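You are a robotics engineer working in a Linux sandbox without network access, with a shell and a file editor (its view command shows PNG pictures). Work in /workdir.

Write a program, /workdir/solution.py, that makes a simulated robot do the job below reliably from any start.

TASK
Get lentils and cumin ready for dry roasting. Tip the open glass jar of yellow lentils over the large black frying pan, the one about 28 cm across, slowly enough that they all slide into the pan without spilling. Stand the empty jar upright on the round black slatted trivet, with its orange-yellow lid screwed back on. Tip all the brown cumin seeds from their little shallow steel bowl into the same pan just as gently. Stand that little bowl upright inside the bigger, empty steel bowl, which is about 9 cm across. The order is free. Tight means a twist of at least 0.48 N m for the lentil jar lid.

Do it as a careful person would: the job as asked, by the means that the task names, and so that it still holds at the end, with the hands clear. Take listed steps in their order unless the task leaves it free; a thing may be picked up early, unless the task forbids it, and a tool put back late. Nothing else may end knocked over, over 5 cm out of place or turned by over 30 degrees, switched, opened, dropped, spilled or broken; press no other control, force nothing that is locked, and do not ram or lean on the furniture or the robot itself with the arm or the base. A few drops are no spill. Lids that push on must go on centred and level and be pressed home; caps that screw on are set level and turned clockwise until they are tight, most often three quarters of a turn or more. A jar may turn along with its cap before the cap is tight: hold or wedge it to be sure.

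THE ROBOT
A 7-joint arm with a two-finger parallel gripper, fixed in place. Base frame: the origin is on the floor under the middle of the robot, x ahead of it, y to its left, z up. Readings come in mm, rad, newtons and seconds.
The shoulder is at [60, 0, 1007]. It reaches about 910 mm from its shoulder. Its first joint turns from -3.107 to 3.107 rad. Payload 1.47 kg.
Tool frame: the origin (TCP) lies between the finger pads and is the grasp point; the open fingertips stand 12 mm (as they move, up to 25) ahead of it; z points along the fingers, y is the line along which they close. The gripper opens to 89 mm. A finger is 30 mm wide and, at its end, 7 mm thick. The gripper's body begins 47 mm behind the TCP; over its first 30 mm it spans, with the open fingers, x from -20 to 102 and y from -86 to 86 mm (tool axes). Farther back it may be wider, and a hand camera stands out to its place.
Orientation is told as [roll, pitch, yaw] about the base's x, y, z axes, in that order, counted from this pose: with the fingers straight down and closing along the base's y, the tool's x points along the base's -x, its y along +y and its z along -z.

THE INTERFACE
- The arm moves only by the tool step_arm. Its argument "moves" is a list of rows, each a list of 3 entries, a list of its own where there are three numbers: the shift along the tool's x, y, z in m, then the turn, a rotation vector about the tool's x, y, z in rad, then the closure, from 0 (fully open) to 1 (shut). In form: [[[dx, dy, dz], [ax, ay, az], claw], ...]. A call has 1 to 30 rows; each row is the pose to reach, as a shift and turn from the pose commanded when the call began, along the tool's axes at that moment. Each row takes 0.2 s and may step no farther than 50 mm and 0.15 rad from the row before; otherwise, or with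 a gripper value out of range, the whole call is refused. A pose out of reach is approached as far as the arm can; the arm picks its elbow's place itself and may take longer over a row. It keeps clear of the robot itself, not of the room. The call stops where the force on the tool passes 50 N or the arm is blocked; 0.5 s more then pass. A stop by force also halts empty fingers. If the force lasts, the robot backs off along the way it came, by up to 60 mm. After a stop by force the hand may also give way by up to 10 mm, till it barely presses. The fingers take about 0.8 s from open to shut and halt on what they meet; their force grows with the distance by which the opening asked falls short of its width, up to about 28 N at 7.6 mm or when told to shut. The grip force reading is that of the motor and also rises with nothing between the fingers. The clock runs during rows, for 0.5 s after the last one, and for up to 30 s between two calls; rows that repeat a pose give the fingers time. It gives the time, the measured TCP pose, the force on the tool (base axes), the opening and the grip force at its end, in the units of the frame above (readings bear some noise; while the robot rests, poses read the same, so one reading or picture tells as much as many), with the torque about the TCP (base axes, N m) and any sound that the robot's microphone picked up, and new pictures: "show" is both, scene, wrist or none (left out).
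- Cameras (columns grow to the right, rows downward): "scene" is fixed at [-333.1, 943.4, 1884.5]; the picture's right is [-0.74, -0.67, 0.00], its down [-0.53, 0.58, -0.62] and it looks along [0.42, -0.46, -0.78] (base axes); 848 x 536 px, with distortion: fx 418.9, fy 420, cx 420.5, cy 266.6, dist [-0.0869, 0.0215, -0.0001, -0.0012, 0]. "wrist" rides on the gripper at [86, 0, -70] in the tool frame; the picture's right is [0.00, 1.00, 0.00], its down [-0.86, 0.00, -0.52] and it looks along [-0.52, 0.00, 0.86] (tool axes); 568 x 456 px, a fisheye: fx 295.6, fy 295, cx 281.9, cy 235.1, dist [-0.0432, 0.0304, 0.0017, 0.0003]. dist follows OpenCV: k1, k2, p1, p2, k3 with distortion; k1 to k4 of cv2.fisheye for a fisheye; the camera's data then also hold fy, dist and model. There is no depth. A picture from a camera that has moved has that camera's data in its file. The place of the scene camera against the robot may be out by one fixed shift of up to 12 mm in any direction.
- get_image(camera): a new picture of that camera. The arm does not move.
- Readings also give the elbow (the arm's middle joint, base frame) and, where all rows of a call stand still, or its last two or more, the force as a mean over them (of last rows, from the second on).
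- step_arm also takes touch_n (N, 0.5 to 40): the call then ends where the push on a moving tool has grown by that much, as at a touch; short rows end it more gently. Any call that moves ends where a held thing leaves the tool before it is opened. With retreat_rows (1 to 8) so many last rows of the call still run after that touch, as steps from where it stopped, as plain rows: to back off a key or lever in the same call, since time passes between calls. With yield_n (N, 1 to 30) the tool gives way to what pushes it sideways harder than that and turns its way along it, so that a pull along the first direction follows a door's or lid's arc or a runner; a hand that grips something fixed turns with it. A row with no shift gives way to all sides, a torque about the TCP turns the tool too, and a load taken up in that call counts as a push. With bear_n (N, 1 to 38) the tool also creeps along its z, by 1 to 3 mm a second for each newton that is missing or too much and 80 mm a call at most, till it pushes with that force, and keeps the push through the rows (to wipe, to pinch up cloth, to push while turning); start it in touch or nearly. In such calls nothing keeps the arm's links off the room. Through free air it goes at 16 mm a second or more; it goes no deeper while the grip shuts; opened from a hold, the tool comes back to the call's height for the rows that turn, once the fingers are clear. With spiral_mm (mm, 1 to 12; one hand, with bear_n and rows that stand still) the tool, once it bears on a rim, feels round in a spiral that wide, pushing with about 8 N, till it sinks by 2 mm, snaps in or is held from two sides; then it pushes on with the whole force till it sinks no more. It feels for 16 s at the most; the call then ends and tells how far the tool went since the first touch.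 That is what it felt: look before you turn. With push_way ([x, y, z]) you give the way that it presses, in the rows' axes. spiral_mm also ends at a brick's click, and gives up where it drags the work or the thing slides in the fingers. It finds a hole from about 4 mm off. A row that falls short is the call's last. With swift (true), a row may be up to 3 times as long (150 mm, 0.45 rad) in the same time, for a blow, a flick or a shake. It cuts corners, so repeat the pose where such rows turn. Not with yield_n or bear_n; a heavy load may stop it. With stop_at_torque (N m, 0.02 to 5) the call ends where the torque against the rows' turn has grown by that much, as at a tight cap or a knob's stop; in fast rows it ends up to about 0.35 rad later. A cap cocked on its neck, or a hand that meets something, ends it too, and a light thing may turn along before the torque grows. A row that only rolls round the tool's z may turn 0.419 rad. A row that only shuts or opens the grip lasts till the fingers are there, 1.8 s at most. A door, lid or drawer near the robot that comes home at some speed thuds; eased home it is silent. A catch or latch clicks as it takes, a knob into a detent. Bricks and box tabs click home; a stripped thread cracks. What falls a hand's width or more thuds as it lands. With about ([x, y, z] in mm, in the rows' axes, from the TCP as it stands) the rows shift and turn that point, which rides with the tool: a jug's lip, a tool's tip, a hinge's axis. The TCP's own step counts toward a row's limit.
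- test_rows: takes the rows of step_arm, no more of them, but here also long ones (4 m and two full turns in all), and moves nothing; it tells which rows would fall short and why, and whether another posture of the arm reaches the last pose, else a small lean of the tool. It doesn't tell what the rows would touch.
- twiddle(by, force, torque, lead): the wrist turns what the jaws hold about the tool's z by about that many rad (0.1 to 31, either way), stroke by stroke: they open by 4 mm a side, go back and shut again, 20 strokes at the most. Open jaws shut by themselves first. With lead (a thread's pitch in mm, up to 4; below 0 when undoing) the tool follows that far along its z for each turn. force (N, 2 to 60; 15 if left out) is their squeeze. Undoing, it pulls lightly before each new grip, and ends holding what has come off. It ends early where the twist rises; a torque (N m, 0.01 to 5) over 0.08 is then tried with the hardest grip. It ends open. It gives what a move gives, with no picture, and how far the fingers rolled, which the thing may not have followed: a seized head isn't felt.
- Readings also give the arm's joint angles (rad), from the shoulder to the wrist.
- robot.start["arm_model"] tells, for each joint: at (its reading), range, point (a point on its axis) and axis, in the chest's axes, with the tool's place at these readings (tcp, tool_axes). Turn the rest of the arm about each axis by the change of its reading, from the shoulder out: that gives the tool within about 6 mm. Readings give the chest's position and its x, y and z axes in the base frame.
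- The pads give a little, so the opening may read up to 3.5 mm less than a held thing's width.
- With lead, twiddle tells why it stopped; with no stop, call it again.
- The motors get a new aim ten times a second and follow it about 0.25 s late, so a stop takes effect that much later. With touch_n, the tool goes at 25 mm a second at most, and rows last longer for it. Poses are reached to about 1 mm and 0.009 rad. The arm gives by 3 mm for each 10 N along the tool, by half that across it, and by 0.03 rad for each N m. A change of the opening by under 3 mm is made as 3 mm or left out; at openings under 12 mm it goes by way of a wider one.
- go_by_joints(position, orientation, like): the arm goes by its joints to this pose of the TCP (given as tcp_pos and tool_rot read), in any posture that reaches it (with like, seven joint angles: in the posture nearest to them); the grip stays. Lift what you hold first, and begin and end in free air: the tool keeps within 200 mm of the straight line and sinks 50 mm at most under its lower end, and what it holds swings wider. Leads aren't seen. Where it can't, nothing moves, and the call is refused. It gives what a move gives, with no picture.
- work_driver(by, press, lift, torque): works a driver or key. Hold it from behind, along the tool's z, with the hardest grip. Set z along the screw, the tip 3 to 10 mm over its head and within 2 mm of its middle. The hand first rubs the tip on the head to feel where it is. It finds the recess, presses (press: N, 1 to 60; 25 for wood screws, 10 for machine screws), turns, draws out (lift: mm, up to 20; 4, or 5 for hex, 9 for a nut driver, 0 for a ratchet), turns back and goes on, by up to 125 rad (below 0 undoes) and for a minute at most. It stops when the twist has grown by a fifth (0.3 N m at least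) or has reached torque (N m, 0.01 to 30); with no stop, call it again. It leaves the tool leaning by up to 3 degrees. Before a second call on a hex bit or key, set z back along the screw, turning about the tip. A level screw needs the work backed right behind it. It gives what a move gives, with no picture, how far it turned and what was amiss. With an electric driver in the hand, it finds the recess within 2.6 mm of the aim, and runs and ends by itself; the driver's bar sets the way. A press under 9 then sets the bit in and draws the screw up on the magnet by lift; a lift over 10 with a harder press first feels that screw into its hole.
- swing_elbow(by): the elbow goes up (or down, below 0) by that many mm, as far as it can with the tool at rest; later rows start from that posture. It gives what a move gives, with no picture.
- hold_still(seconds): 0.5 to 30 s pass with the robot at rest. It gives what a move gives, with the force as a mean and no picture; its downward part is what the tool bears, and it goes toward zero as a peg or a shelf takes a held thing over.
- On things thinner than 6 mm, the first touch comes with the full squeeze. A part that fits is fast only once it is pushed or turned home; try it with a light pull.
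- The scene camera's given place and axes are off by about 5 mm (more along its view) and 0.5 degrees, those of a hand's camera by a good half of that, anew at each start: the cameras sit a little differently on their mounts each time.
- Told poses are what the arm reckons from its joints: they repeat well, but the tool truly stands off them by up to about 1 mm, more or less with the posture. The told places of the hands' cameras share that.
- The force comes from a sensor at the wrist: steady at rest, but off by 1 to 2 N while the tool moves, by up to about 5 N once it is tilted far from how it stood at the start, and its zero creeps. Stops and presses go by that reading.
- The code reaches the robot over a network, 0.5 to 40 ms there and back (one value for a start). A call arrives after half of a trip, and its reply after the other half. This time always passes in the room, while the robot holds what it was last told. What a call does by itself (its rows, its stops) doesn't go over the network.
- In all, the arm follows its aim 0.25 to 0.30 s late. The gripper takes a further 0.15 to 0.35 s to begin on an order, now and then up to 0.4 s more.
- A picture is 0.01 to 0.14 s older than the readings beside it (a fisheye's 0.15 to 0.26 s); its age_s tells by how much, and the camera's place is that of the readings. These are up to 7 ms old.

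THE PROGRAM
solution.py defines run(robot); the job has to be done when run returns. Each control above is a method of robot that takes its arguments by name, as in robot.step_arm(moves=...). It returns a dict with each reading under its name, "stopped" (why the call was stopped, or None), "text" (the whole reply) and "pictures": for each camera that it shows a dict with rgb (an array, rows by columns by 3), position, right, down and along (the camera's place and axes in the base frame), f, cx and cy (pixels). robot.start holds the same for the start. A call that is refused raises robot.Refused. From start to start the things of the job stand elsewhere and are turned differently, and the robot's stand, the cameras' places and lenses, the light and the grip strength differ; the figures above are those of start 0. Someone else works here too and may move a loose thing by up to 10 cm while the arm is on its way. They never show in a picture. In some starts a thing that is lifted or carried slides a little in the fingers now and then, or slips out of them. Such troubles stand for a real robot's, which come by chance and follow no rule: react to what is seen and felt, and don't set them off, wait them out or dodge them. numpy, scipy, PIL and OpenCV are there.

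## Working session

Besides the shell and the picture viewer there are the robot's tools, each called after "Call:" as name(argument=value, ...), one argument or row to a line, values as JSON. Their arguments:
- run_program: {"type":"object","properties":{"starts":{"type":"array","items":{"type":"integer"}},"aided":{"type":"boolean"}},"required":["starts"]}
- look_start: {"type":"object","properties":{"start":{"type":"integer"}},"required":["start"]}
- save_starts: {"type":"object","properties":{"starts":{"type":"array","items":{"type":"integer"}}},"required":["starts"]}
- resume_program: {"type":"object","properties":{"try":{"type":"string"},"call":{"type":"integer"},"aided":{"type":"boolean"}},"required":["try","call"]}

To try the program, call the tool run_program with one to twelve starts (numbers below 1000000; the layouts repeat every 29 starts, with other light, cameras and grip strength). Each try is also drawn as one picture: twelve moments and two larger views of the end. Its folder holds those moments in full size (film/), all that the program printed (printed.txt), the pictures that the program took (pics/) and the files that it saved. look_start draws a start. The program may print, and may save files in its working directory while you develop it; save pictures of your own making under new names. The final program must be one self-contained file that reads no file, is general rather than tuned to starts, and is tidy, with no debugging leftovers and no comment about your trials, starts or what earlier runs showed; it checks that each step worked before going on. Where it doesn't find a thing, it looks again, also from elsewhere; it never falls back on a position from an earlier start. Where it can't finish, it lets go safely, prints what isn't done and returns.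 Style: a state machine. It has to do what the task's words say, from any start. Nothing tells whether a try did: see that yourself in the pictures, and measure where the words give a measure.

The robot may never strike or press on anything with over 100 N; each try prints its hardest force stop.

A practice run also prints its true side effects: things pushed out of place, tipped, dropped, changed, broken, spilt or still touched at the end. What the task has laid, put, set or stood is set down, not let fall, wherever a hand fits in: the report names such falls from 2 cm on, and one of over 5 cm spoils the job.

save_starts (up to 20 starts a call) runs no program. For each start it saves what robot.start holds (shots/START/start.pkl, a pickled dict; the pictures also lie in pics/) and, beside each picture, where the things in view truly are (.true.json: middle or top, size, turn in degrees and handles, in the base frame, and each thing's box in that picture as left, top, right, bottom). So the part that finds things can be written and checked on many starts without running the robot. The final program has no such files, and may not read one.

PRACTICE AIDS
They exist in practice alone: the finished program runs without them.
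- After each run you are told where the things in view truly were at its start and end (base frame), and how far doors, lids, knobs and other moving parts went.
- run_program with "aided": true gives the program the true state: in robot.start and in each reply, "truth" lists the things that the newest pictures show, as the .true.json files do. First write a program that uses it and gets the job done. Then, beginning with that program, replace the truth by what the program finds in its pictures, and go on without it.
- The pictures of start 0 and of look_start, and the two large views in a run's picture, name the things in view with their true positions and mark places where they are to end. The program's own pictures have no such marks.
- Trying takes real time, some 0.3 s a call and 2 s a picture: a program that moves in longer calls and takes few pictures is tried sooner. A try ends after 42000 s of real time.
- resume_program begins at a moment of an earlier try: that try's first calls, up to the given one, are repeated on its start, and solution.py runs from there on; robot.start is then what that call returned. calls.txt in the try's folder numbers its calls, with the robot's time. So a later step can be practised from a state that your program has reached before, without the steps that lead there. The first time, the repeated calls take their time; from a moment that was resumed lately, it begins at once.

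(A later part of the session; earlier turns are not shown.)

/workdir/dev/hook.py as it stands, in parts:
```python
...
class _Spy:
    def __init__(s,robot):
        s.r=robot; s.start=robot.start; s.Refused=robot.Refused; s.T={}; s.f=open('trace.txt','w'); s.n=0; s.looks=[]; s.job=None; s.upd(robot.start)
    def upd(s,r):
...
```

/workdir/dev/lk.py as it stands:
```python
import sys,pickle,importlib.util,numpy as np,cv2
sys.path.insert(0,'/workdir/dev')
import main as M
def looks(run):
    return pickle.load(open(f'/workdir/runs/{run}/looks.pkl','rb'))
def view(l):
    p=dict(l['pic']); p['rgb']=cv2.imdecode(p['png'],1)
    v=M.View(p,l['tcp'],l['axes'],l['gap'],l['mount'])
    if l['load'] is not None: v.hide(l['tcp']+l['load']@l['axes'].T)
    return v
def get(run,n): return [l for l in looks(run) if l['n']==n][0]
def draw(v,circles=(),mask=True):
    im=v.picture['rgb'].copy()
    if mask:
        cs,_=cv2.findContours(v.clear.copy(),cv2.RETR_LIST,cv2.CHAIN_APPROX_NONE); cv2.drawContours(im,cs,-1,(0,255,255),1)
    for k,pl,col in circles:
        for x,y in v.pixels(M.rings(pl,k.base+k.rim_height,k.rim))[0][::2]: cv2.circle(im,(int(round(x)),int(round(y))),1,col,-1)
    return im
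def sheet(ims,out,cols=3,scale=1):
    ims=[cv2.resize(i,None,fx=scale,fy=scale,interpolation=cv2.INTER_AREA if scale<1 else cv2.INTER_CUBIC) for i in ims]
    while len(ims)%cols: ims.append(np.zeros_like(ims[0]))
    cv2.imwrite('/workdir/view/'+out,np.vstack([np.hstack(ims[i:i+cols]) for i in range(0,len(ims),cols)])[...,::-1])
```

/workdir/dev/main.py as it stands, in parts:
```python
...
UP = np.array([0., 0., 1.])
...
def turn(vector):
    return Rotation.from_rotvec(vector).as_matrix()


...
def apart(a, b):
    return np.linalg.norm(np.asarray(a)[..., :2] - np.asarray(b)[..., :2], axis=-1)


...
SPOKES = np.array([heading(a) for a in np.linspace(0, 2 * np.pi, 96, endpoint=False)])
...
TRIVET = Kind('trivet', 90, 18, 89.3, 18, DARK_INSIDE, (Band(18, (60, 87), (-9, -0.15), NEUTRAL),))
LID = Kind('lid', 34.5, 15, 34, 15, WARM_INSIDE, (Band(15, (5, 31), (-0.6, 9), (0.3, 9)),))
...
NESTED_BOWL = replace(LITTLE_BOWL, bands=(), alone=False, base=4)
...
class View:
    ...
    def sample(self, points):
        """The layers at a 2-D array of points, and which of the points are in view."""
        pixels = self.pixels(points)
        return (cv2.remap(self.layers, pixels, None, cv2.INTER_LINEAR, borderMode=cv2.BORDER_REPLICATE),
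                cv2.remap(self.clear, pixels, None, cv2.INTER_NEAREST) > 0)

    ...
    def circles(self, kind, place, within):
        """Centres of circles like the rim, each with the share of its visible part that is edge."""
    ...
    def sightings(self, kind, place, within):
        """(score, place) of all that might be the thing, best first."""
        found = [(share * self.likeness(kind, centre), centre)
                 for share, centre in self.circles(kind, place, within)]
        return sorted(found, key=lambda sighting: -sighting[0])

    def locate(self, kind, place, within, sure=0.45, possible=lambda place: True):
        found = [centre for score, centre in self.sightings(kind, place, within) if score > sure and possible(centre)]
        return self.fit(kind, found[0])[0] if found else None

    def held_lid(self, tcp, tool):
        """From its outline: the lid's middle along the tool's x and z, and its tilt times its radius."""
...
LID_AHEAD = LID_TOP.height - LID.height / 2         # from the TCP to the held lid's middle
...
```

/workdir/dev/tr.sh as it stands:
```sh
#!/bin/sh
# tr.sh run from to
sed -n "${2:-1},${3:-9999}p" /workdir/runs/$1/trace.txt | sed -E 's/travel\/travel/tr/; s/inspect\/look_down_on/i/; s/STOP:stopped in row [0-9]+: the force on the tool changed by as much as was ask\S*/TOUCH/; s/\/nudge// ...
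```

View /workdir/view/a.png

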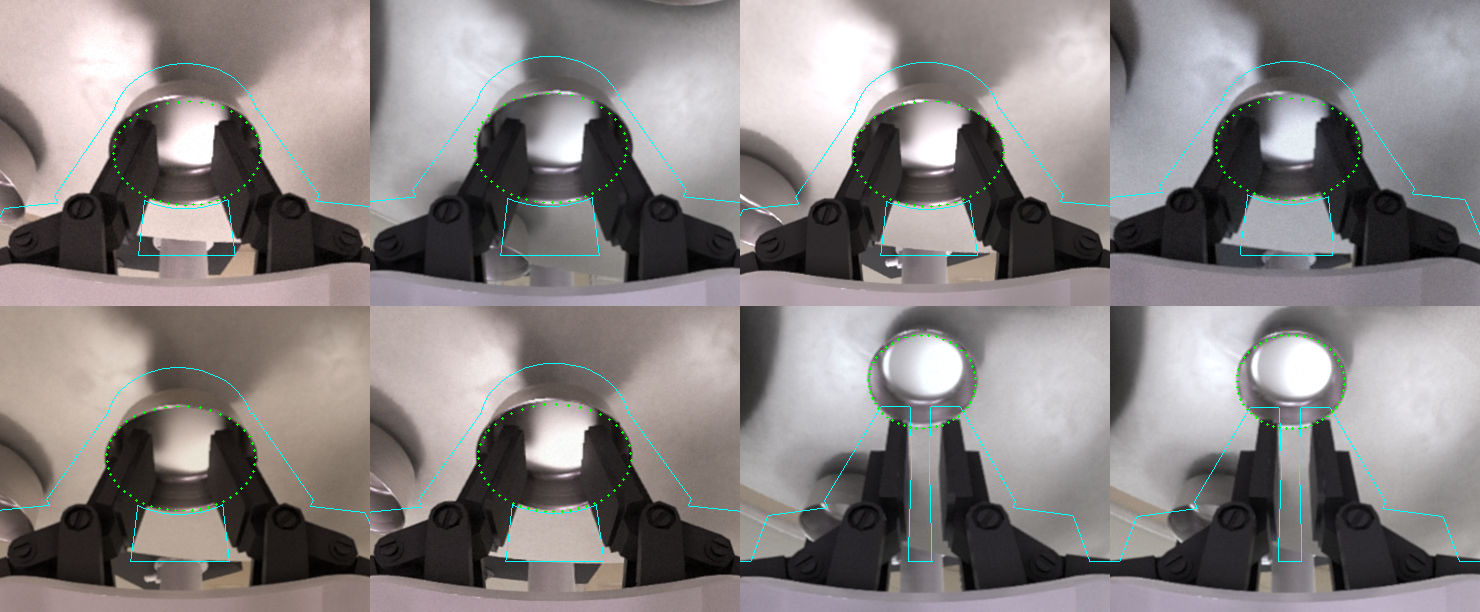

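```bash
cd /workdir; W=200 dev/tr.sh 035_start7 36 112 | sed -E 's/ q\[[^]]*\]//; s/empty_jar\///' | grep -v " look " | cut -c1-150; echo; n=$(grep -n "left the tool" runs/035_start1/trace.txt | head -1 | cut -d: -f1); W=240 dev/tr.sh 035_start1 $((n-4)) $((n+6)) | sed -E 's/ q\[[^]]*\]//; s/empty_bowl\///'
```

```text
37 68s shift/take/go [419.7,-90.6,1012.2] F[0.0,0.4,-0.3] T-0.02 g88.9   | 
38 70s shift/take/set_gap [419.7,-91.0,1012.5] F[0.0,0.2,-0.1] T-0.03 g75.2   | 
39 71s shift/take [419.8,-90.9,1012.5] F[0.3,0.4,-0.3] T-0.03 g75.2   | 
40 72s shift/lift/go [419.2,-90.9,1024.2] F[0.0,0.8,-3.8] T-0.04 g75.2   | jar [422,-92,988] y60 t0
41 75s shift/stand_at/tr/go [516.9,-58.8,1025.8] F[-1.1,0.4,2.1] T0.0 g75.9   | jar [511,-58,977] y80 t0
42 75s shift/stand_at/lower/go [517.1,-58.7,1025.8] F[-1.6,2.1,3.6] T0.01 g75.9   | 
43 77s shift/stand_at/lower/touch_down [517.1,-58.7,1025.8] F[-1.7,2.1,3.8] T-0.01 g75.9   | 
44 78s shift/stand_at/lower/touch_down [517.1,-59.3,1026.3] F[-0.3,1.3,-1.6] T-0.02 g75.7 TOUCH  | 
45 79s shift/stand_at/lower/touch_down [517.4,-60.2,1026.7] F[-1.3,1.7,1.1] T-0.02 g75.7   | 
46 80s shift/stand_at/lower/touch_down [517.2,-60.1,1026.7] F[0.1,1.0,-1.2] T-0.02 g75.7 TOUCH  | 
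47 81s shift/stand_at/lower/touch_down [517.4,-60.4,1026.9] F[-0.9,1.3,-0.2] T-0.02 g75.2   | 
48 82s shift/stand_at/lower/touch_down [517.2,-60.3,1026.9] F[-0.3,0.7,-1.6] T-0.01 g75.2 TOUCH  | 
49 83s shift/stand_at/lower/touch_down [517.2,-60.2,1026.9] F[-0.7,0.7,-0.6] T-0.01 g75.2   | 
50 84s shift/stand_at/lower/touch_down [517.2,-60.3,1027.0] F[0.0,0.8,-1.5] T-0.01 g75.2 TOUCH  | 
51 85s shift/stand_at/lower/touch_down [517.2,-60.3,1027.0] F[-0.4,0.5,-0.5] T-0.01 g75.2   | 
52 86s recover/put_back/rise [517.1,-60.6,1068.9] F[0.2,0.4,0.1] T-0.03 g36.7 STOP:stopped in row 3: the held thing left the tool; the commanded pose 
53 88s recover/put_back/rise [517.0,-60.6,1090.0] F[0.3,0.4,0.1] T-0.02 g0.0   | 
54 88s recover/put_back/go [517.2,-60.5,1090.2] F[0.0,0.6,0.0] T-0.03 g0.0   | 
55 90s recover/put_back/travel/go [420.0,-90.7,1089.6] F[-0.2,0.5,-0.1] T-0.03 g0.0   | 
56 92s recover/put_back/lower/go [419.6,-91.1,1031.4] F[0.1,0.6,-0.3] T-0.03 g0.0   | 
57 93s recover/put_back/lower/touch_down [419.6,-91.4,1032.3] F[-0.0,0.5,-0.1] T-0.03 g0.0   | 
58 96s recover/put_back/lower/touch_down [419.7,-91.2,1003.8] F[-0.3,0.5,0.0] T-0.02 g0.0   | 
59 98s recover/set_gap [419.7,-91.2,1003.8] F[-0.2,0.4,0.0] T-0.02 g88.9   | 
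60 100s recover/rise [420.1,-90.8,1090.7] F[-0.2,0.2,0.0] T-0.01 g88.9   | 
61 101s recover/set_gap [420.3,-91.2,1090.0] F[-0.1,0.3,0.1] T-0.01 g88.9   | 
62 102s find/i/tr/go [367.5,-78.2,1089.6] F[-0.4,0.6,-0.0] T-0.02 g88.9   | 
64 104s find/i/tr/go [456.1,-52.5,1089.8] F[0.3,0.7,0.2] T-0.03 g88.9   | 
66 105s empty/take/travel/rise [456.7,-51.8,1140.3] F[-0.3,0.5,0.0] T-0.04 g88.9   | 
67 108s empty/take/travel/unfold [482.4,-55.6,1139.5] F[0.1,1.3,-0.5] T-0.19 g88.9   | 
68 109s empty/take/tr/go [481.4,-55.1,1090.6] F[0.0,1.1,-0.4] T-0.16 g88.9   | 
69 110s empty/take/tr/go [483.0,-55.8,1075.9] F[-0.1,1.3,-0.1] T-0.16 g88.9   | 
70 110s empty/take/set_gap [483.0,-55.8,1076.1] F[-0.2,1.3,0.0] T-0.15 g88.9   | 
72 115s empty/take/go [508.5,-60.0,990.6] F[0.2,1.2,-0.3] T-0.17 g88.9   | 
73 117s empty/take/set_gap [507.5,-59.7,990.7] F[-0.6,1.3,0.0] T-0.16 g77.2   | 
74 118s empty/take [507.5,-59.7,990.7] F[-1.1,1.2,-0.5] T-0.16 g77.2   | 
75 120s empty/lift/go [508.3,-59.8,1020.8] F[0.0,1.2,-4.2] T-0.18 g77.2   | jar [513,-60,1007] y77 t0
76 121s empty/pour/travel/rise [507.7,-59.9,1071.4] F[-0.1,1.1,-0.4] T-0.16 g5.3 STOP:stopped in row 3: the held thing left the tool; the commanded po
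77 123s recover/set_gap [507.7,-59.7,1071.2] F[-0.2,1.3,-0.4] T-0.22 g88.9   | 
78 124s recover/rise [507.5,-59.5,1090.2] F[-0.1,1.2,-0.4] T-0.17 g88.9   | 
79 125s recover/set_gap [507.5,-59.6,1090.1] F[-0.2,1.2,-0.4] T-0.16 g88.9   | 
80 126s find/i/travel/rise [508.0,-59.2,1140.2] F[-0.2,1.4,-0.7] T-0.19 g88.9   | 
81 128s find/i/travel/unfold [454.8,-52.2,1140.1] F[-0.2,0.5,0.2] T-0.02 g88.9   | 
82 130s find/i/tr/go [455.9,-52.0,1089.9] F[0.1,0.5,-0.0] T-0.03 g88.9   | 
84 131s empty/take/travel/rise [455.8,-51.8,1139.2] F[-0.4,0.3,0.0] T-0.01 g88.9   | 
85 133s empty/take/travel/unfold [481.8,-60.6,1139.5] F[0.0,1.4,-0.2] T-0.19 g88.9   | 
86 134s empty/take/tr/go [482.7,-58.7,1090.1] F[-0.4,1.6,-0.7] T-0.22 g88.9   | 
87 135s empty/take/tr/go [482.0,-60.1,1076.6] F[-0.3,1.0,-0.3] T-0.17 g88.9   | 
88 136s empty/take/set_gap [482.0,-60.0,1076.7] F[-0.2,1.1,-0.1] T-0.17 g88.9   | 
90 140s empty/take/go [508.9,-64.4,990.6] F[0.1,1.1,-0.4] T-0.16 g88.9   | 
91 142s empty/take/set_gap [508.6,-64.0,990.6] F[-0.5,1.3,0.1] T-0.17 g76.8   | 
92 144s empty/take [508.6,-64.0,990.6] F[-1.0,1.5,-0.3] T-0.18 g76.8   | 
93 145s empty/lift/go [509.1,-63.9,1020.6] F[-0.1,1.1,-4.1] T-0.15 g76.8   | jar [512,-64,1006] y74 t1
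94 146s empty/pour/travel/rise [508.0,-64.1,1071.4] F[-0.5,1.5,-4.4] T-0.2 g76.8   | jar [511,-64,1057] y74 t1
95 152s empty/pour/tr/go [474.2,380.3,1078.9] F[0.2,1.0,-4.3] T-0.03 g74.8   | jar [476,382,1062] y121 t1
96 157s empty/pour/go [473.9,379.9,1079.9] F[0.2,0.4,-4.2] T0.02 g74.8   | jar [484,372,1069] y150 t51
98 159s empty/pour/go [532.5,441.6,1065.0] F[0.3,0.9,-4.0] T-0.06 g74.8   | jar [546,436,1055] y126 t54
99 164s empty/pour/go [533.6,440.7,1055.5] F[0.2,0.6,-4.4] T-0.04 g74.8   | jar [550,435,1055] y84 t87
100 170s empty/pour/go [532.5,441.0,1054.7] F[0.2,1.0,-3.7] T-0.07 g74.8   | jar [547,439,1065] y-30 t127
101 177s empty/pour/go [533.0,440.7,1055.5] F[0.5,0.9,-3.5] T-0.03 g74.8   | jar [542,444,1070] y-31 t151
102 182s empty/pour/go [533.2,441.2,1080.4] F[0.2,1.0,-3.3] T-0.08 g74.8   | jar [535,443,1063] y121 t1
103 189s empty/stand_at/tr/go [517.7,-59.8,1070.2] F[-0.4,1.2,-3.3] T-0.23 g74.8   | jar [520,-60,1050] y68 t2
104 190s empty/stand_at/lower/go [517.5,-59.7,1011.1] F[-0.5,1.2,-3.4] T-0.16 g74.8   | jar [520,-60,991] y68 t3
105 191s empty/stand_at/lower/touch_down [517.4,-59.8,1011.5] F[-0.4,1.3,-3.2] T-0.16 g74.8   | 
106 194s empty/stand_at/lower/touch_down [517.1,-60.1,998.1] F[0.2,1.6,-0.6] T-0.21 g74.8 TOUCH  | jar [519,-60,978] y68 t3
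107 195s empty/stand_at/lower/touch_down [517.1,-60.1,998.1] F[0.3,1.4,-0.5] T-0.2 g74.8   | 
108 196s empty/stand_at/let_go/set_gap [517.2,-59.8,996.8] F[-0.4,1.4,0.2] T-0.21 g88.9   | jar [522,-61,976] y68 t0
109 199s empty/stand_at/let_go/go [490.0,-56.5,1082.4] F[-0.2,1.2,-0.6] T-0.17 g88.9   | 
110 200s empty/stand_at/let_go/set_gap [490.1,-56.4,1082.0] F[-0.1,1.2,-0.6] T-0.17 g88.9   | 
111 201s find/i/travel/rise [489.8,-55.9,1140.0] F[-0.4,1.3,-0.4] T-0.19 g88.9   | 
112 203s find/i/travel/unfold [463.8,-52.9,1140.2] F[-0.1,0.4,-0.1] T-0.02 g88.9   | 

197 365s empty/pour/go [500.6,494.4,1054.3] F[-0.6,2.6,1.4] T-0.31 g60.0   | cumin [520,501,1056] y-98 t96
198 372s empty/pour/go [500.7,493.5,1054.7] F[-0.8,2.5,1.1] T-0.33 g59.6   | cumin [516,504,1062] y-171 t121
199 374s empty/pour/go [500.6,493.5,1054.7] F[-0.9,2.5,1.2] T-0.35 g59.6   | 
200 380s empty/pour/go [500.3,494.1,1081.0] F[-0.6,1.4,0.4] T-0.15 g59.6   | cumin [503,500,1062] y-87 t5
201 385s empty/stand_at/tr/go [519.3,26.2,1026.3] F[-0.5,1.0,-0.5] T-0.12 g1.6 STOP:stopped in row 25: the held thing left the tool; the commanded pose is  | cumin [532,73,926] y-127 t0
202 387s recover/set_gap [519.2,26.3,1025.9] F[-0.3,1.1,-0.4] T-0.12 g73.6   | 
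203 389s recover/rise [518.8,26.3,1091.1] F[-0.6,1.0,-0.7] T-0.12 g73.6   | 
204 390s recover/set_gap [518.6,26.3,1090.2] F[-0.3,1.1,-0.5] T-0.09 g88.8   | 
205 391s find/i/travel/rise [519.1,26.8,1140.9] F[-0.3,1.1,-0.7] T-0.12 g88.8   | 
206 393s find/i/travel/unfold [455.9,-25.2,1139.9] F[0.3,0.0,-0.4] T0.01 g88.8   | 
207 394s find/i/tr/go [455.4,-25.6,1089.9] F[0.2,0.1,-0.7] T0.0 g88.8   | 
```

```bash
cd /workdir; cat > /tmp/a.py <<'EOF'
import sys; sys.path.insert(0,'/workdir/dev')
from lk import *
from main import *
for s in (1,3,4,5,6,7):
    L=[l for l in looks(f'035_start{s}') if l['tag']=='nest_bowl/still_at/look']
    out=[]
    for l in L[:3]:
        l['load']=None; v=view(l); k=replace(NESTED_BOWL,base=30); t=l['tcp'][:2]
        c=v.circles(k,t,11); p=v.locate(k,t,11,0.3)
        out.append('%s fit %s'%([(round(float(a),2),round(float(apart(b,t)),1)) for a,b in c[:2]],None if p is None else round(float(apart(p,t)),1)))
    print(s,' | '.join(out))
print('trivet checks, slides')
for s in (1,3,4,5,6,7):
    LL=looks(f'035_start{s}')
    for l in LL:
        if l['tag'].startswith('stand_jar/stand_on/still_at') or l['tag'].startswith('stand_jar/stands_on/still_at'):
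            v=view(l); t=np.array(l['truth']['trivet']['centre'][:2],float); k=replace(TRIVET,alone=False)
            print(s,l['n'],l['tag'][10:19],[(round(float(a),2),round(float(apart(b,t)),1)) for a,b in v.sightings(k,t,20)[:2]],end=' ; ')
    print()
    ref=None
    for l in LL:
        if l['tag']=='cap_jar/seat_lid/look':
            p=view(l).held_lid(l['tcp'],l['axes']); T=l['truth']['lid']
            if ref is None: ref=p
            print('    ',l['n'],(p-ref).round(1),'truth',((np.array(T['centre'])-l['tcp'])@l['axes']).round(1),T['tilt'])
EOF
python /tmp/a.py; for s in 1 5; do W=250 dev/tr.sh 035_start$s 1 200 | grep "screw_lid\|press_and_twist" | sed -E 's/ q\[[^]]*\]//; s/cap_jar\///; s/tighten_lid\/press_and_twist/pt/' | grep -v "bear_down\|look"| cut -c1-170; done
```

```text
1 [(0.61, 4.4)] fit 4.4 | [(0.59, 3.5)] fit 3.5 | [(0.63, 4.6)] fit 4.6
3 [(0.47, 2.0)] fit 2.0 | [(0.45, 2.5)] fit 2.5 | [(0.48, 2.0)] fit 2.0
4 [(0.51, 3.8)] fit 3.8 | [(0.53, 3.8)] fit 3.8 | [(0.52, 4.3)] fit 4.3
5 [(0.65, 2.5)] fit 2.5 | [(0.65, 3.4)] fit 3.4 | [(0.63, 4.0)] fit 4.0
6 [(0.53, 4.8)] fit 4.8 | [(0.56, 1.6)] fit 1.6 | [] fit None
7 [(0.61, 4.1)] fit 4.1 | [(0.6, 4.1)] fit 4.1 | [(0.57, 3.1)] fit 3.1
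trivet checks, slides
1 167 stand_on/ [(0.92, 2.3)] ; 1 172 stand_on/ [(0.91, 2.3)] ; 1 178 stands_on [(0.93, 2.3)] ; 
     99 [0. 0. 0.] truth [-0.2  0.9 13.2] 0
     105 [-1.7  1.2 -1.7] truth [-0.2  0.1 12.9] 0
     113 [-0.8  0.5 -1.5] truth [ 0.5  0.2 12.4] 0
3 135 stand_on/ [(0.92, 2.3)] ; 3 140 stand_on/ [(0.92, 2.3)] ; 3 146 stands_on [(0.94, 2.3)] ; 
     73 [0. 0. 0.] truth [ 1.  -0.1 13.6] 0
     79 [ 0.9  0.3 -0.8] truth [ 0.8 -0.2 12.5] 0
4 161 stand_on/ [(0.91, 0.1)] ; 4 166 stand_on/ [(0.91, 0.1)] ; 4 172 stands_on [(0.94, 0.1)] ; 
     99 [0. 0. 0.] truth [ 0.5  1.4 13.8] 0
     105 [-1.6  0.5 -0.5] truth [ 0.4 -0.2 12.8] 0
5 135 stand_on/ [(0.92, 2.3)] ; 5 140 stand_on/ [(0.92, 2.3)] ; 5 146 stands_on [(0.94, 2.3)] ; 
     73 [0. 0. 0.] truth [-0.6 -0.8 13.1] 0
     79 [-0.3 -0.6 -0.5] truth [-0.8  0.6 12.6] 1
6 160 stand_on/ [(0.93, 0.1)] ; 6 165 stand_on/ [(0.92, 0.1)] ; 6 171 stands_on [(0.93, 0.1)] ; 
     93 [0. 0. 0.] truth [-0.3  1.2 14.1] 0
     99 [-0.  -0.9 -0.1] truth [ 0.6  0.3 13.1] 0
7 192 stand_on/ [(0.92, 2.3)] ; 7 197 stand_on/ [(0.91, 2.3)] ; 7 203 stands_on [(0.93, 0.1)] ; 
     126 [0. 0. 0.] truth [-1.1 -0.3 13.4] 0
     132 [-0.4 -0.7 -0.7] truth [-1.4  0.2 12.3] 0
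118 216s screw_lid/set_gap [504.1,-125.1,1048.7] F[-0.1,-0.1,0.8] T0.01 g82.0   | 
119 221s screw_lid/go [504.1,-125.1,1050.8] F[0.1,-0.2,0.2] T0.01 g82.0   | 
120 223s screw_lid/set_gap [503.8,-125.4,1051.1] F[-0.3,-0.2,0.4] T0.01 g68.8   | 
121 226s screw_lid [505.2,-125.6,1050.5] F[-2.3,0.3,11.7] T0.06 g68.4   | jar [506,-125,976] y171 t0; lid [506,-125,1036] y-123 t0
122 229s screw_lid [505.2,-124.5,1050.0] F[-1.4,1.2,11.6] T0.06 g68.8   | jar [506,-124,976] y169 t0; lid [506,-124,1036] y177 t0
123 232s screw_lid [506.4,-125.5,1049.5] F[0.8,-0.7,12.0] T0.07 g68.8   | jar [507,-127,976] y164 t0; lid [507,-127,1035] y117 t0
124 235s screw_lid [505.6,-126.6,1049.1] F[1.6,-2.2,11.7] T0.05 g68.4   | jar [506,-128,977] y157 t0; lid [505,-128,1035] y56 t0
125 238s screw_lid [505.4,-125.2,1048.7] F[-2.4,0.8,12.8] T0.14 g68.4   | jar [504,-125,976] y130 t0; lid [504,-125,1034] y-3 t0
126 239s screw_lid [505.4,-125.0,1048.7] F[-0.7,-0.2,6.4] T0.06 g68.4   | 
133 257s pt/tr/go [505.0,-124.6,1090.3] F[0.0,-0.0,0.2] T0.0 g88.8   | 
135 262s pt/go [505.0,-125.7,1007.1] F[0.2,-0.0,0.3] T0.0 g88.8   | 
136 263s pt/touch_down [505.0,-125.7,1007.1] F[0.2,-0.0,0.4] T0.0 g88.8   | 
137 265s pt/touch_down [505.0,-125.6,994.9] F[-0.5,0.1,1.1] T0.01 g88.8 TOUCH  | 
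138 266s pt/touch_down [505.0,-125.6,994.8] F[-0.3,0.2,2.3] T0.01 g88.8   | 
147 281s pt [505.7,-125.6,994.6] F[-1.4,0.5,3.9] T0.01 g88.8 STOP:stopped in row 18: the torque grew by the amount asked; the commanded   | lid [504,-125,1034] y-14 t0
148 283s pt [505.7,-125.4,1038.0] F[0.0,0.0,-0.1] T0.01 g88.8   | jar [504,-125,976] y128 t0
84 169s screw_lid/set_gap [454.9,380.0,1048.5] F[-0.0,0.5,1.5] T0.01 g81.5   | 
85 174s screw_lid/go [455.1,380.9,1050.7] F[0.1,0.0,0.1] T0.0 g81.5   | 
86 176s screw_lid/set_gap [455.1,380.9,1050.8] F[0.2,0.0,0.1] T0.0 g67.5   | 
87 179s screw_lid [456.8,381.0,1050.3] F[0.9,-1.0,12.3] T0.06 g67.5   | jar [456,382,977] y55 t0; lid [456,382,1036] y-177 t0
88 182s screw_lid [455.8,380.7,1049.6] F[0.1,-1.9,11.9] T0.06 g67.5   | lid [456,382,1036] y123 t0
89 185s screw_lid [455.9,381.7,1049.0] F[0.0,0.7,11.5] T0.08 g67.5   | jar [458,382,977] y50 t0; lid [458,382,1035] y64 t0
90 188s screw_lid [457.0,380.8,1048.5] F[2.1,0.0,12.7] T0.06 g67.5   | jar [458,380,977] y46 t0; lid [458,380,1035] y4 t0
91 191s screw_lid [456.4,381.1,1048.1] F[-0.3,-1.3,13.1] T0.11 g67.5   | jar [456,380,976] y11 t0; lid [456,380,1034] y-56 t0
92 192s screw_lid [456.4,381.1,1048.1] F[0.1,-0.7,7.7] T0.09 g67.5   | 
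99 211s pt/tr/go [456.9,381.2,1091.2] F[-0.3,-0.1,0.0] T0.01 g88.8   | 
101 215s pt/go [456.1,380.5,1006.4] F[-0.3,-0.1,0.1] T0.01 g88.8   | 
102 216s pt/touch_down [456.1,380.5,1006.5] F[-0.3,-0.1,0.1] T0.01 g88.8   | 
103 219s pt/touch_down [456.3,380.5,994.6] F[-1.0,-0.6,1.0] T0.0 g88.8 TOUCH  | 
104 220s pt/touch_down [456.3,380.5,994.5] F[-0.7,-0.2,2.1] T-0.01 g88.8   | 
114 235s pt [456.3,381.1,994.8] F[-1.7,-1.7,4.3] T0.0 g88.8 STOP:stopped in row 16: the torque grew by the amount asked; the commanded   | lid [456,380,1034] y-66 t0
115 237s pt [456.4,381.6,1037.5] F[-0.3,0.1,-0.2] T0.0 g88.8   | 
```

```bash
cd /workdir; cat > /tmp/c.py <<'EOF'
import sys; sys.path.insert(0,'/workdir/dev')
from lk import *
from main import *
def held(self,tcp,tool,mode,start=None,lam=0):
        def misfit(guess, width):
            middle, axes = tcp + tool @ [guess[0], 0, guess[1]], tool @ turn([0, guess[2] / LID.rim, 0])
            near = SPOKES @ axes.T @ (self.origin - middle) > LID.rim
            radii = LID.rim + width * np.linspace(-1, 1, 6)
            points = radii[:, None, None] * SPOKES + np.outer(near - 0.5, UP) * LID.height
            val = self.sample(middle + points @ axes.T)[0]
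            if mode==0:
                w=val[...,1]; r=-np.clip(w[:3] - w[3:], -0.3, 1).mean()
            else:
                w=np.exp(val[...,0])*np.sinh(val[...,1]/2)
                d=(w[:3]-w[3:]).mean(0)
                r=-np.tanh(d/mode).mean()
            return r+(0 if start is None else lam*((guess-start)**2).sum())
        best = np.array([0, LID_AHEAD, 0])
        for width in (8, 4, 1.5):
            simplex = best + np.eye(4, 3) * width / 2
            best = minimize(misfit, best, width, 'Nelder-Mead', options=dict(initial_simplex=simplex, xatol=0.05)).x
        return best
for s in (1,3,4,5,6,7):
    L=[l for l in looks(f'035_start{s}') if l['tag'].startswith('cap_jar') and l['load'] is not None]
    V=[view(l) for l in L]
    for mode,lam in ((0,0),(0,.003),(25,0),(60,0),(25,.003)):
        ref=held(V[0],L[0]['tcp'],L[0]['axes'],mode)
        print(s,mode,lam,ref.round(1),[(held(v,l['tcp'],l['axes'],mode,ref,lam)-ref).round(1).tolist() for v,l in zip(V[1:],L[1:])], 'fake', [(held(V[2],L[2]['tcp']-L[2]['axes']@d,L[2]['axes'],mode,ref,lam)-ref).round(1).tolist() for d in ([3.5,0,0],[0,0,3.5])])
EOF
python /tmp/c.py
```

```text
1 0 0 [ 1.4 12.7  0.6] [[-0.7, 1.3, -1.9], [-1.7, 1.2, -1.7], [-0.8, 0.5, -1.5]] fake [[2.0, 1.0, -1.6], [-1.7, 4.7, -1.7]]
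1 0 0.003 [ 1.4 12.7  0.6] [[-0.2, 0.5, -1.1], [-0.7, -0.1, -0.8], [-0.3, -0.3, -1.1]] fake [[1.8, 1.0, -1.5], [0.6, 1.5, 0.2]]
1 25 0 [-8.1 16.6  2.9] [[9.2, -2.5, -3.7], [7.9, -2.2, -4.4], [8.4, -2.4, -4.7]] fake [[11.3, -2.1, -4.5], [8.0, 1.2, -4.4]]
1 60 0 [-8.9 17.5  2.4] [[9.8, -3.3, -3.2], [8.5, -2.8, -3.9], [9.0, -3.0, -4.4]] fake [[12.0, -2.8, -4.0], [8.5, 0.7, -3.9]]
1 25 0.003 [-8.1 16.6  2.9] [[0.6, -0.1, -0.1], [-0.3, -0.3, -0.1], [-0.0, -0.1, -0.9]] fake [[2.2, 0.4, -0.4], [0.4, 2.3, 0.3]]
3 0 0 [-0.6 13.3  0.6] [[0.0, 1.7, -1.4], [0.9, 0.3, -0.8]] fake [[4.6, 0.1, -0.7], [1.0, 3.8, -0.9]]
3 0 0.003 [-0.6 13.3  0.6] [[0.6, 0.8, -0.5], [1.0, 0.2, -0.7]] fake [[3.7, 1.0, -1.1], [1.9, 2.5, 0.1]]
3 25 0 [-7.7 14.5  4.6] [[7.4, 0.6, -5.5], [7.9, -0.2, -5.2]] fake [[11.4, -0.2, -5.1], [7.9, 3.3, -5.2]]
3 60 0 [-7.5 14.2  4.8] [[6.7, 1.5, -6.1], [7.6, 0.1, -5.3]] fake [[11.1, 0.1, -5.4], [7.7, 3.5, -5.2]]
3 25 0.003 [-7.7 14.5  4.6] [[0.3, 1.5, -0.9], [6.8, 0.4, -4.8]] fake [[3.1, 2.1, -1.4], [7.5, 2.9, -4.2]]
4 0 0 [-0.1 13.3  1. ] [[-1.8, -0.2, -1.3], [-1.6, 0.5, -0.5]] fake [[1.9, 0.5, -0.5], [-1.6, 4.0, -0.5]]
4 0 0.003 [-0.1 13.3  1. ] [[-1.5, -0.5, -1.0], [-1.3, 0.2, -0.3]] fake [[1.8, 0.6, -0.4], [-0.7, 2.8, 0.2]]
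4 25 0 [-8.6 15.7  4.4] [[6.5, -1.6, -4.7], [6.5, -1.0, -4.5]] fake [[10.1, -1.1, -4.5], [6.6, 2.3, -4.4]]
4 60 0 [-8.9 16.   4.1] [[6.9, -2.2, -4.3], [6.9, -1.5, -4.2]] fake [[10.4, -1.5, -4.2], [6.9, 2.0, -4.1]]
4 25 0.003 [-8.6 15.7  4.4] [[-1.4, -0.2, -0.4], [5.8, -0.5, -4.3]] fake [[1.5, 1.1, -0.7], [-0.2, 3.0, 0.0]]
5 0 0 [ 1.2 11.8  1. ] [[-1.1, 0.7, -1.5], [-0.3, -0.6, -0.5]] fake [[3.2, -0.6, -0.5], [-0.3, 2.9, -0.5]]
5 0 0.003 [ 1.2 11.8  1. ] [[-0.6, 0.4, 0.1], [-0.3, -0.6, -0.5]] fake [[2.7, -0.1, -0.8], [0.3, 2.0, 0.1]]
5 25 0 [ 0.6 12.6 -0.1] [[-0.5, 0.5, -0.2], [-0.2, -0.2, 0.0]] fake [[3.3, -0.2, -0.0], [-0.2, 3.4, -0.1]]
5 60 0 [ 0.5 12.8 -0.3] [[-0.2, -0.1, 0.2], [-0.0, -0.4, 0.2]] fake [[3.5, -0.5, 0.2], [0.0, 3.0, 0.3]]
5 25 0.003 [ 0.6 12.6 -0.1] [[-0.3, 0.1, 0.0], [-0.2, -0.2, -0.0]] fake [[2.9, 0.2, -0.3], [0.3, 2.5, 0.5]]
6 0 0 [-0.9 14.   0.5] [[-1.2, -0.3, -1.5], [-0.0, -0.9, -0.1]] fake [[3.5, -0.9, -0.1], [-0.0, 2.6, -0.1]]
6 0 0.003 [-0.9 14.   0.5] [[-0.8, -0.8, -1.0], [-0.1, -0.7, -0.1]] fake [[2.7, -0.0, -0.7], [0.5, 1.9, 0.4]]
6 25 0 [-1.4 14.6 -0.2] [[-0.7, -0.3, -0.6], [-0.2, -0.3, -0.1]] fake [[3.2, -0.2, -0.1], [-0.3, 3.3, -0.1]]
6 60 0 [-1.4 14.7 -0.3] [[-0.6, -0.3, -0.6], [-0.3, -0.2, -0.0]] fake [[3.2, -0.2, -0.1], [-0.3, 3.4, -0.1]]
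6 25 0.003 [-1.4 14.6 -0.2] [[-0.5, -0.5, -0.4], [-0.2, -0.3, -0.0]] fake [[2.4, 0.6, -0.6], [0.6, 2.2, 0.7]]
7 0 0 [-0.8 12.8  1. ] [[-0.9, -0.1, -1.4], [-0.4, -0.7, -0.7]] fake [[3.6, -1.3, 0.3], [-0.3, 2.7, -0.6]]
7 0 0.003 [-0.8 12.8  1. ] [[-0.7, -0.3, -1.2], [-0.3, -0.7, -0.6]] fake [[2.6, -0.1, -1.0], [0.3, 1.8, 0.4]]
7 25 0 [-8.4 14.5  4.7] [[6.5, -0.7, -5.2], [6.6, -0.9, -4.9]] fake [[10.1, -0.9, -4.9], [6.6, 2.6, -4.9]]
7 60 0 [-8.3 14.3  4.8] [[6.5, -0.6, -5.3], [6.5, -0.8, -5.1]] fake [[10.0, -0.7, -5.1], [6.5, 2.8, -5.1]]
7 25 0.003 [-8.4 14.5  4.7] [[-0.8, 0.2, -0.6], [-0.9, 0.5, -0.8]] fake [[1.4, 1.4, -1.1], [-0.0, 3.2, -0.4]]
```

```bash
cd /workdir; python - <<'EOF'
s=open('/tmp/c.py').read()
s=s.replace("if mode==0:","if mode==0 or width>2:").replace("for width in (8, 4, 1.5):","for width in (8, 3, 1.2):").replace("((0,0),(0,.003),(25,0),(60,0),(25,.003))","((10,0),(30,0),(1000,0))").replace("r=-np.tanh(d/mode).mean()","r=-np.tanh(d/mode).mean()*mode")
open('/tmp/c.py','w').write(s)
EOF
python /tmp/c.py
```

```text
1 10 0 [ 0.5 14.  -0.7] [[0.4, 0.8, -0.4], [-0.4, -0.2, -0.1], [0.4, -0.6, -0.2]] fake [[3.2, -0.2, -0.1], [-0.4, 3.5, -0.5]]
1 30 0 [ 0.2 14.4 -0.9] [[0.8, -0.2, 0.1], [-0.7, 0.3, -0.7], [-0.1, -0.0, -0.9]] fake [[2.9, 0.1, -0.5], [-0.6, 3.6, -0.6]]
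1 1000 0 [ 0.1 14.6 -1.1] [[0.7, -0.3, 0.1], [-0.7, 0.3, -0.7], [-0.3, 0.3, -1.1]] fake [[2.7, 0.3, -0.6], [-0.8, 4.0, -0.8]]
3 10 0 [-0.7 13.6  0. ] [[1.0, 0.7, -0.4], [0.7, 1.1, -1.1]] fake [[4.2, 1.1, -1.1], [0.7, 4.6, -1.1]]
3 30 0 [-0.6 13.5  0.1] [[-0.2, 2.2, -1.4], [0.4, 1.4, -1.1]] fake [[4.0, 1.3, -1.0], [0.5, 4.8, -1.0]]
3 1000 0 [-0.6 13.5  0.1] [[-0.6, 2.7, -1.7], [0.2, 1.6, -1.2]] fake [[3.6, 1.6, -1.1], [0.2, 5.0, -1.1]]
4 10 0 [-0.7 14.3  0.1] [[-1.5, 0.2, -0.7], [-1.5, 0.7, -0.4]] fake [[2.1, 0.7, -0.4], [-1.5, 4.2, -0.4]]
4 30 0 [-0.9 14.4 -0.2] [[-1.0, -0.7, 0.1], [-1.1, 0.1, 0.1]] fake [[2.4, 0.1, 0.1], [-1.0, 3.5, 0.2]]
4 1000 0 [-1.  14.6 -0.3] [[-0.7, -1.2, 0.4], [-0.8, -0.4, 0.6]] fake [[2.6, -0.2, 0.4], [-1.0, 3.4, 0.4]]
5 10 0 [ 0.9 12.3  0.1] [[-1.0, 1.3, -0.6], [-0.7, 0.5, -0.7]] fake [[2.8, 0.5, -0.6], [-0.7, 4.0, -0.6]]
5 30 0 [ 0.6 12.7 -0.1] [[-0.3, 0.1, -0.0], [-0.1, -0.3, 0.1]] fake [[3.4, -0.3, 0.1], [-0.1, 3.2, 0.1]]
5 1000 0 [ 0.5 12.8 -0.1] [[-0.2, -0.0, -0.1], [0.0, -0.4, 0.2]] fake [[3.6, -0.5, 0.2], [0.1, 3.0, 0.2]]
6 10 0 [-1.3 14.4 -0. ] [[-0.6, -0.2, -0.5], [-0.3, 0.0, -0.3]] fake [[3.0, 0.2, -0.5], [-0.5, 3.7, -0.4]]
6 30 0 [-1.3 14.6 -0.2] [[-0.6, -0.4, -0.5], [-0.3, -0.2, -0.0]] fake [[3.2, -0.2, -0.1], [-0.4, 3.4, -0.1]]
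6 1000 0 [-1.3 14.7 -0.3] [[-0.7, -0.3, -0.5], [-0.4, -0.2, -0.0]] fake [[3.5, -0.7, 0.4], [-0.4, 3.4, -0.0]]
7 10 0 [-1.6 14.1 -0.4] [[-0.3, -0.1, -0.3], [-0.1, -0.6, 0.3]] fake [[3.4, -0.6, 0.5], [-0.1, 2.9, 0.4]]
7 30 0 [-1.4 13.7 -0.1] [[-0.3, -0.2, -0.2], [-0.3, -0.2, -0.1]] fake [[3.2, -0.3, -0.1], [-0.3, 3.3, -0.1]]
7 1000 0 [-1.3 13.6  0. ] [[-0.4, -0.0, -0.4], [-0.4, -0.1, -0.2]] fake [[3.0, -0.0, -0.3], [-0.3, 3.3, -0.2]]
```

```bash
cd /workdir; cat > dev/ev.py <<'EOF'
# events in traces: things that moved while not held, slips, stops
import sys,re,glob,numpy as np
for run in sys.argv[1:]:
  for f in sorted(glob.glob(f'/workdir/runs/{run}*/trace.txt')):
    last={}; prev=None; out=[]; seats=0
    for line in open(f):
        m=re.match(r'(\d+) (\d+)s (\S*) \[([^]]*)\] F\[([^]]*)\] T\S+ g(\S+)',line)
        tcp=np.array(eval(m[4])) if m else prev
        tag=m[3] if m else line.split()[2]
        if 'seat_lid/look' in line: seats+=1
        if 'left the tool' in line: out.append(f'  {line.split()[0]} SLIP {tag} h{tcp[2]-915:.0f} {line.split("|")[-1].strip()}')
        elif 'STOP' in line and 'changed by as much' not in line and 'torque grew' not in line: out.append('  '+line.split()[0]+' '+tag+' '+line.split('STOP:')[1][:70])
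        for n,c,t in re.findall(r'(\w+) \[(-?\d+, -?\d+, -?\d+)\] y-?\d+ t(\d+)',line.split('|')[-1] if m else line):
            c=np.array(eval(c))
            if n in last and np.linalg.norm((c-last[n])[:2])>12 and abs(c[2]-last[n][2])<3 and np.linalg.norm(c-tcp)>45 and 'left the tool' not in line and not(n=='lid' and c[2]>1000):
                out.append(f'  {line.split()[0]} MOVE {n} {last[n][:2]}->{c[:2]} in {tag} dist {np.linalg.norm(last[n]-prev):.0f}->{np.linalg.norm(last[n]-tcp):.0f}')
            last[n]=c
        if not last and m is None: pass
        prev=tcp
    print(f.split('/')[-2],'lid touches',seats-1); print('\n'.join(out)) if out else None
EOF
sed -i "s/s.job=None; s.upd(robot.start)/s.job=None; s.f.write('0 look start %s\\\\n'%s.upd(robot.start))/" dev/hook.py; grep -n "look start" dev/hook.py | cut -c1-250; python dev/ev.py 027 035 2>&1 | cut -c1-200
```

```text
8:        s.r=robot; s.start=robot.start; s.Refused=robot.Refused; s.T={}; s.f=open('trace.txt','w'); s.n=0; s.looks=[]; s.job=None; s.f.write('0 look start %s\n'%s.upd(robot.start))
027_start1 lid touches -1
  109 MOVE jar [ 500 -117]->[ 511 -112] in cap_jar/screw_lid/nudge dist 78->79
  110 MOVE jar [ 511 -112]->[ 524 -125] in cap_jar/screw_lid/nudge dist 78->81
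  112 MOVE jar [ 549 -188]->[ 536 -196] in cap_jar/screw_lid/nudge dist 115->95
027_start2 lid touches -1
027_start3 lid touches -1
  153 SLIP empty_bowl/empty/pour/travel/travel/rise h111 cumin [264, 527, 926] y56 t0
  237 MOVE jar [598  98]->[618  63] in nest_bowl/find/search/inspect/look_down_on/travel/travel/go dist 565->486
027_start4 lid touches -1
  85 MOVE jar [417 316]->[420 335] in empty_jar/find/inspect/look_down_on/travel/unfold dist 170->179
  135 SLIP tighten_lid/press_and_twist/nudge h159 lid [419, 336, 1035] y96 t1
  154 SLIP tighten_lid/press_and_twist/nudge h166 
  173 SLIP tighten_lid/press_and_twist/nudge h160 jar [420, 336, 977] y-90 t1; lid [419, 336, 1035] y91 t1
  191 SLIP tighten_lid/press_and_twist/nudge h161 
  209 SLIP tighten_lid/press_and_twist/nudge h167 
  227 SLIP tighten_lid/press_and_twist/nudge h159 
  299 MOVE cumin [345 441]->[266 386] in nest_bowl/take/go dist 91->38
027_start5 lid touches -1
  60 MOVE jar [455 390]->[514 352] in empty_jar/find/inspect/look_down_on/travel/travel/go dist 173->126
  87 MOVE jar [504 358]->[512 368] in cap_jar/screw_lid/nudge dist 77->76
  88 MOVE jar [512 368]->[525 356] in cap_jar/screw_lid/nudge dist 76->76
  89 MOVE jar [525 356]->[515 346] in cap_jar/screw_lid/nudge dist 77->77
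027_start6 lid touches -1
  130 SLIP tighten_lid/press_and_twist/nudge h166 
  149 SLIP tighten_lid/press_and_twist/nudge h162 
  170 SLIP tighten_lid/press_and_twist/nudge h172 
  189 SLIP tighten_lid/press_and_twist/nudge h161 
  218 SLIP tighten_lid/press_and_twist/nudge h150 lid [407, 304, 1034] y108 t0
  239 SLIP tighten_lid/press_and_twist/nudge h160 
035_start1 lid touches 2
  201 SLIP empty_bowl/empty/stand_at/travel/travel/go h111 cumin [532, 73, 926] y-127 t0
  285 MOVE cumin [531  76]->[616  48] in nest_bowl/take/go dist 85->24
035_start3 lid touches 1
035_start4 lid touches 1
035_start5 lid touches 1
035_start6 lid touches 1
  258 MOVE cumin [367 486]->[339 433] in nest_bowl/take/go dist 84->24
035_start7 lid touches 1
  52 SLIP recover/put_back/rise h154 jar [512, -60, 976] y78 t0
  76 SLIP empty_jar/empty/pour/travel/rise h156 jar [512, -64, 976] y74 t0
```

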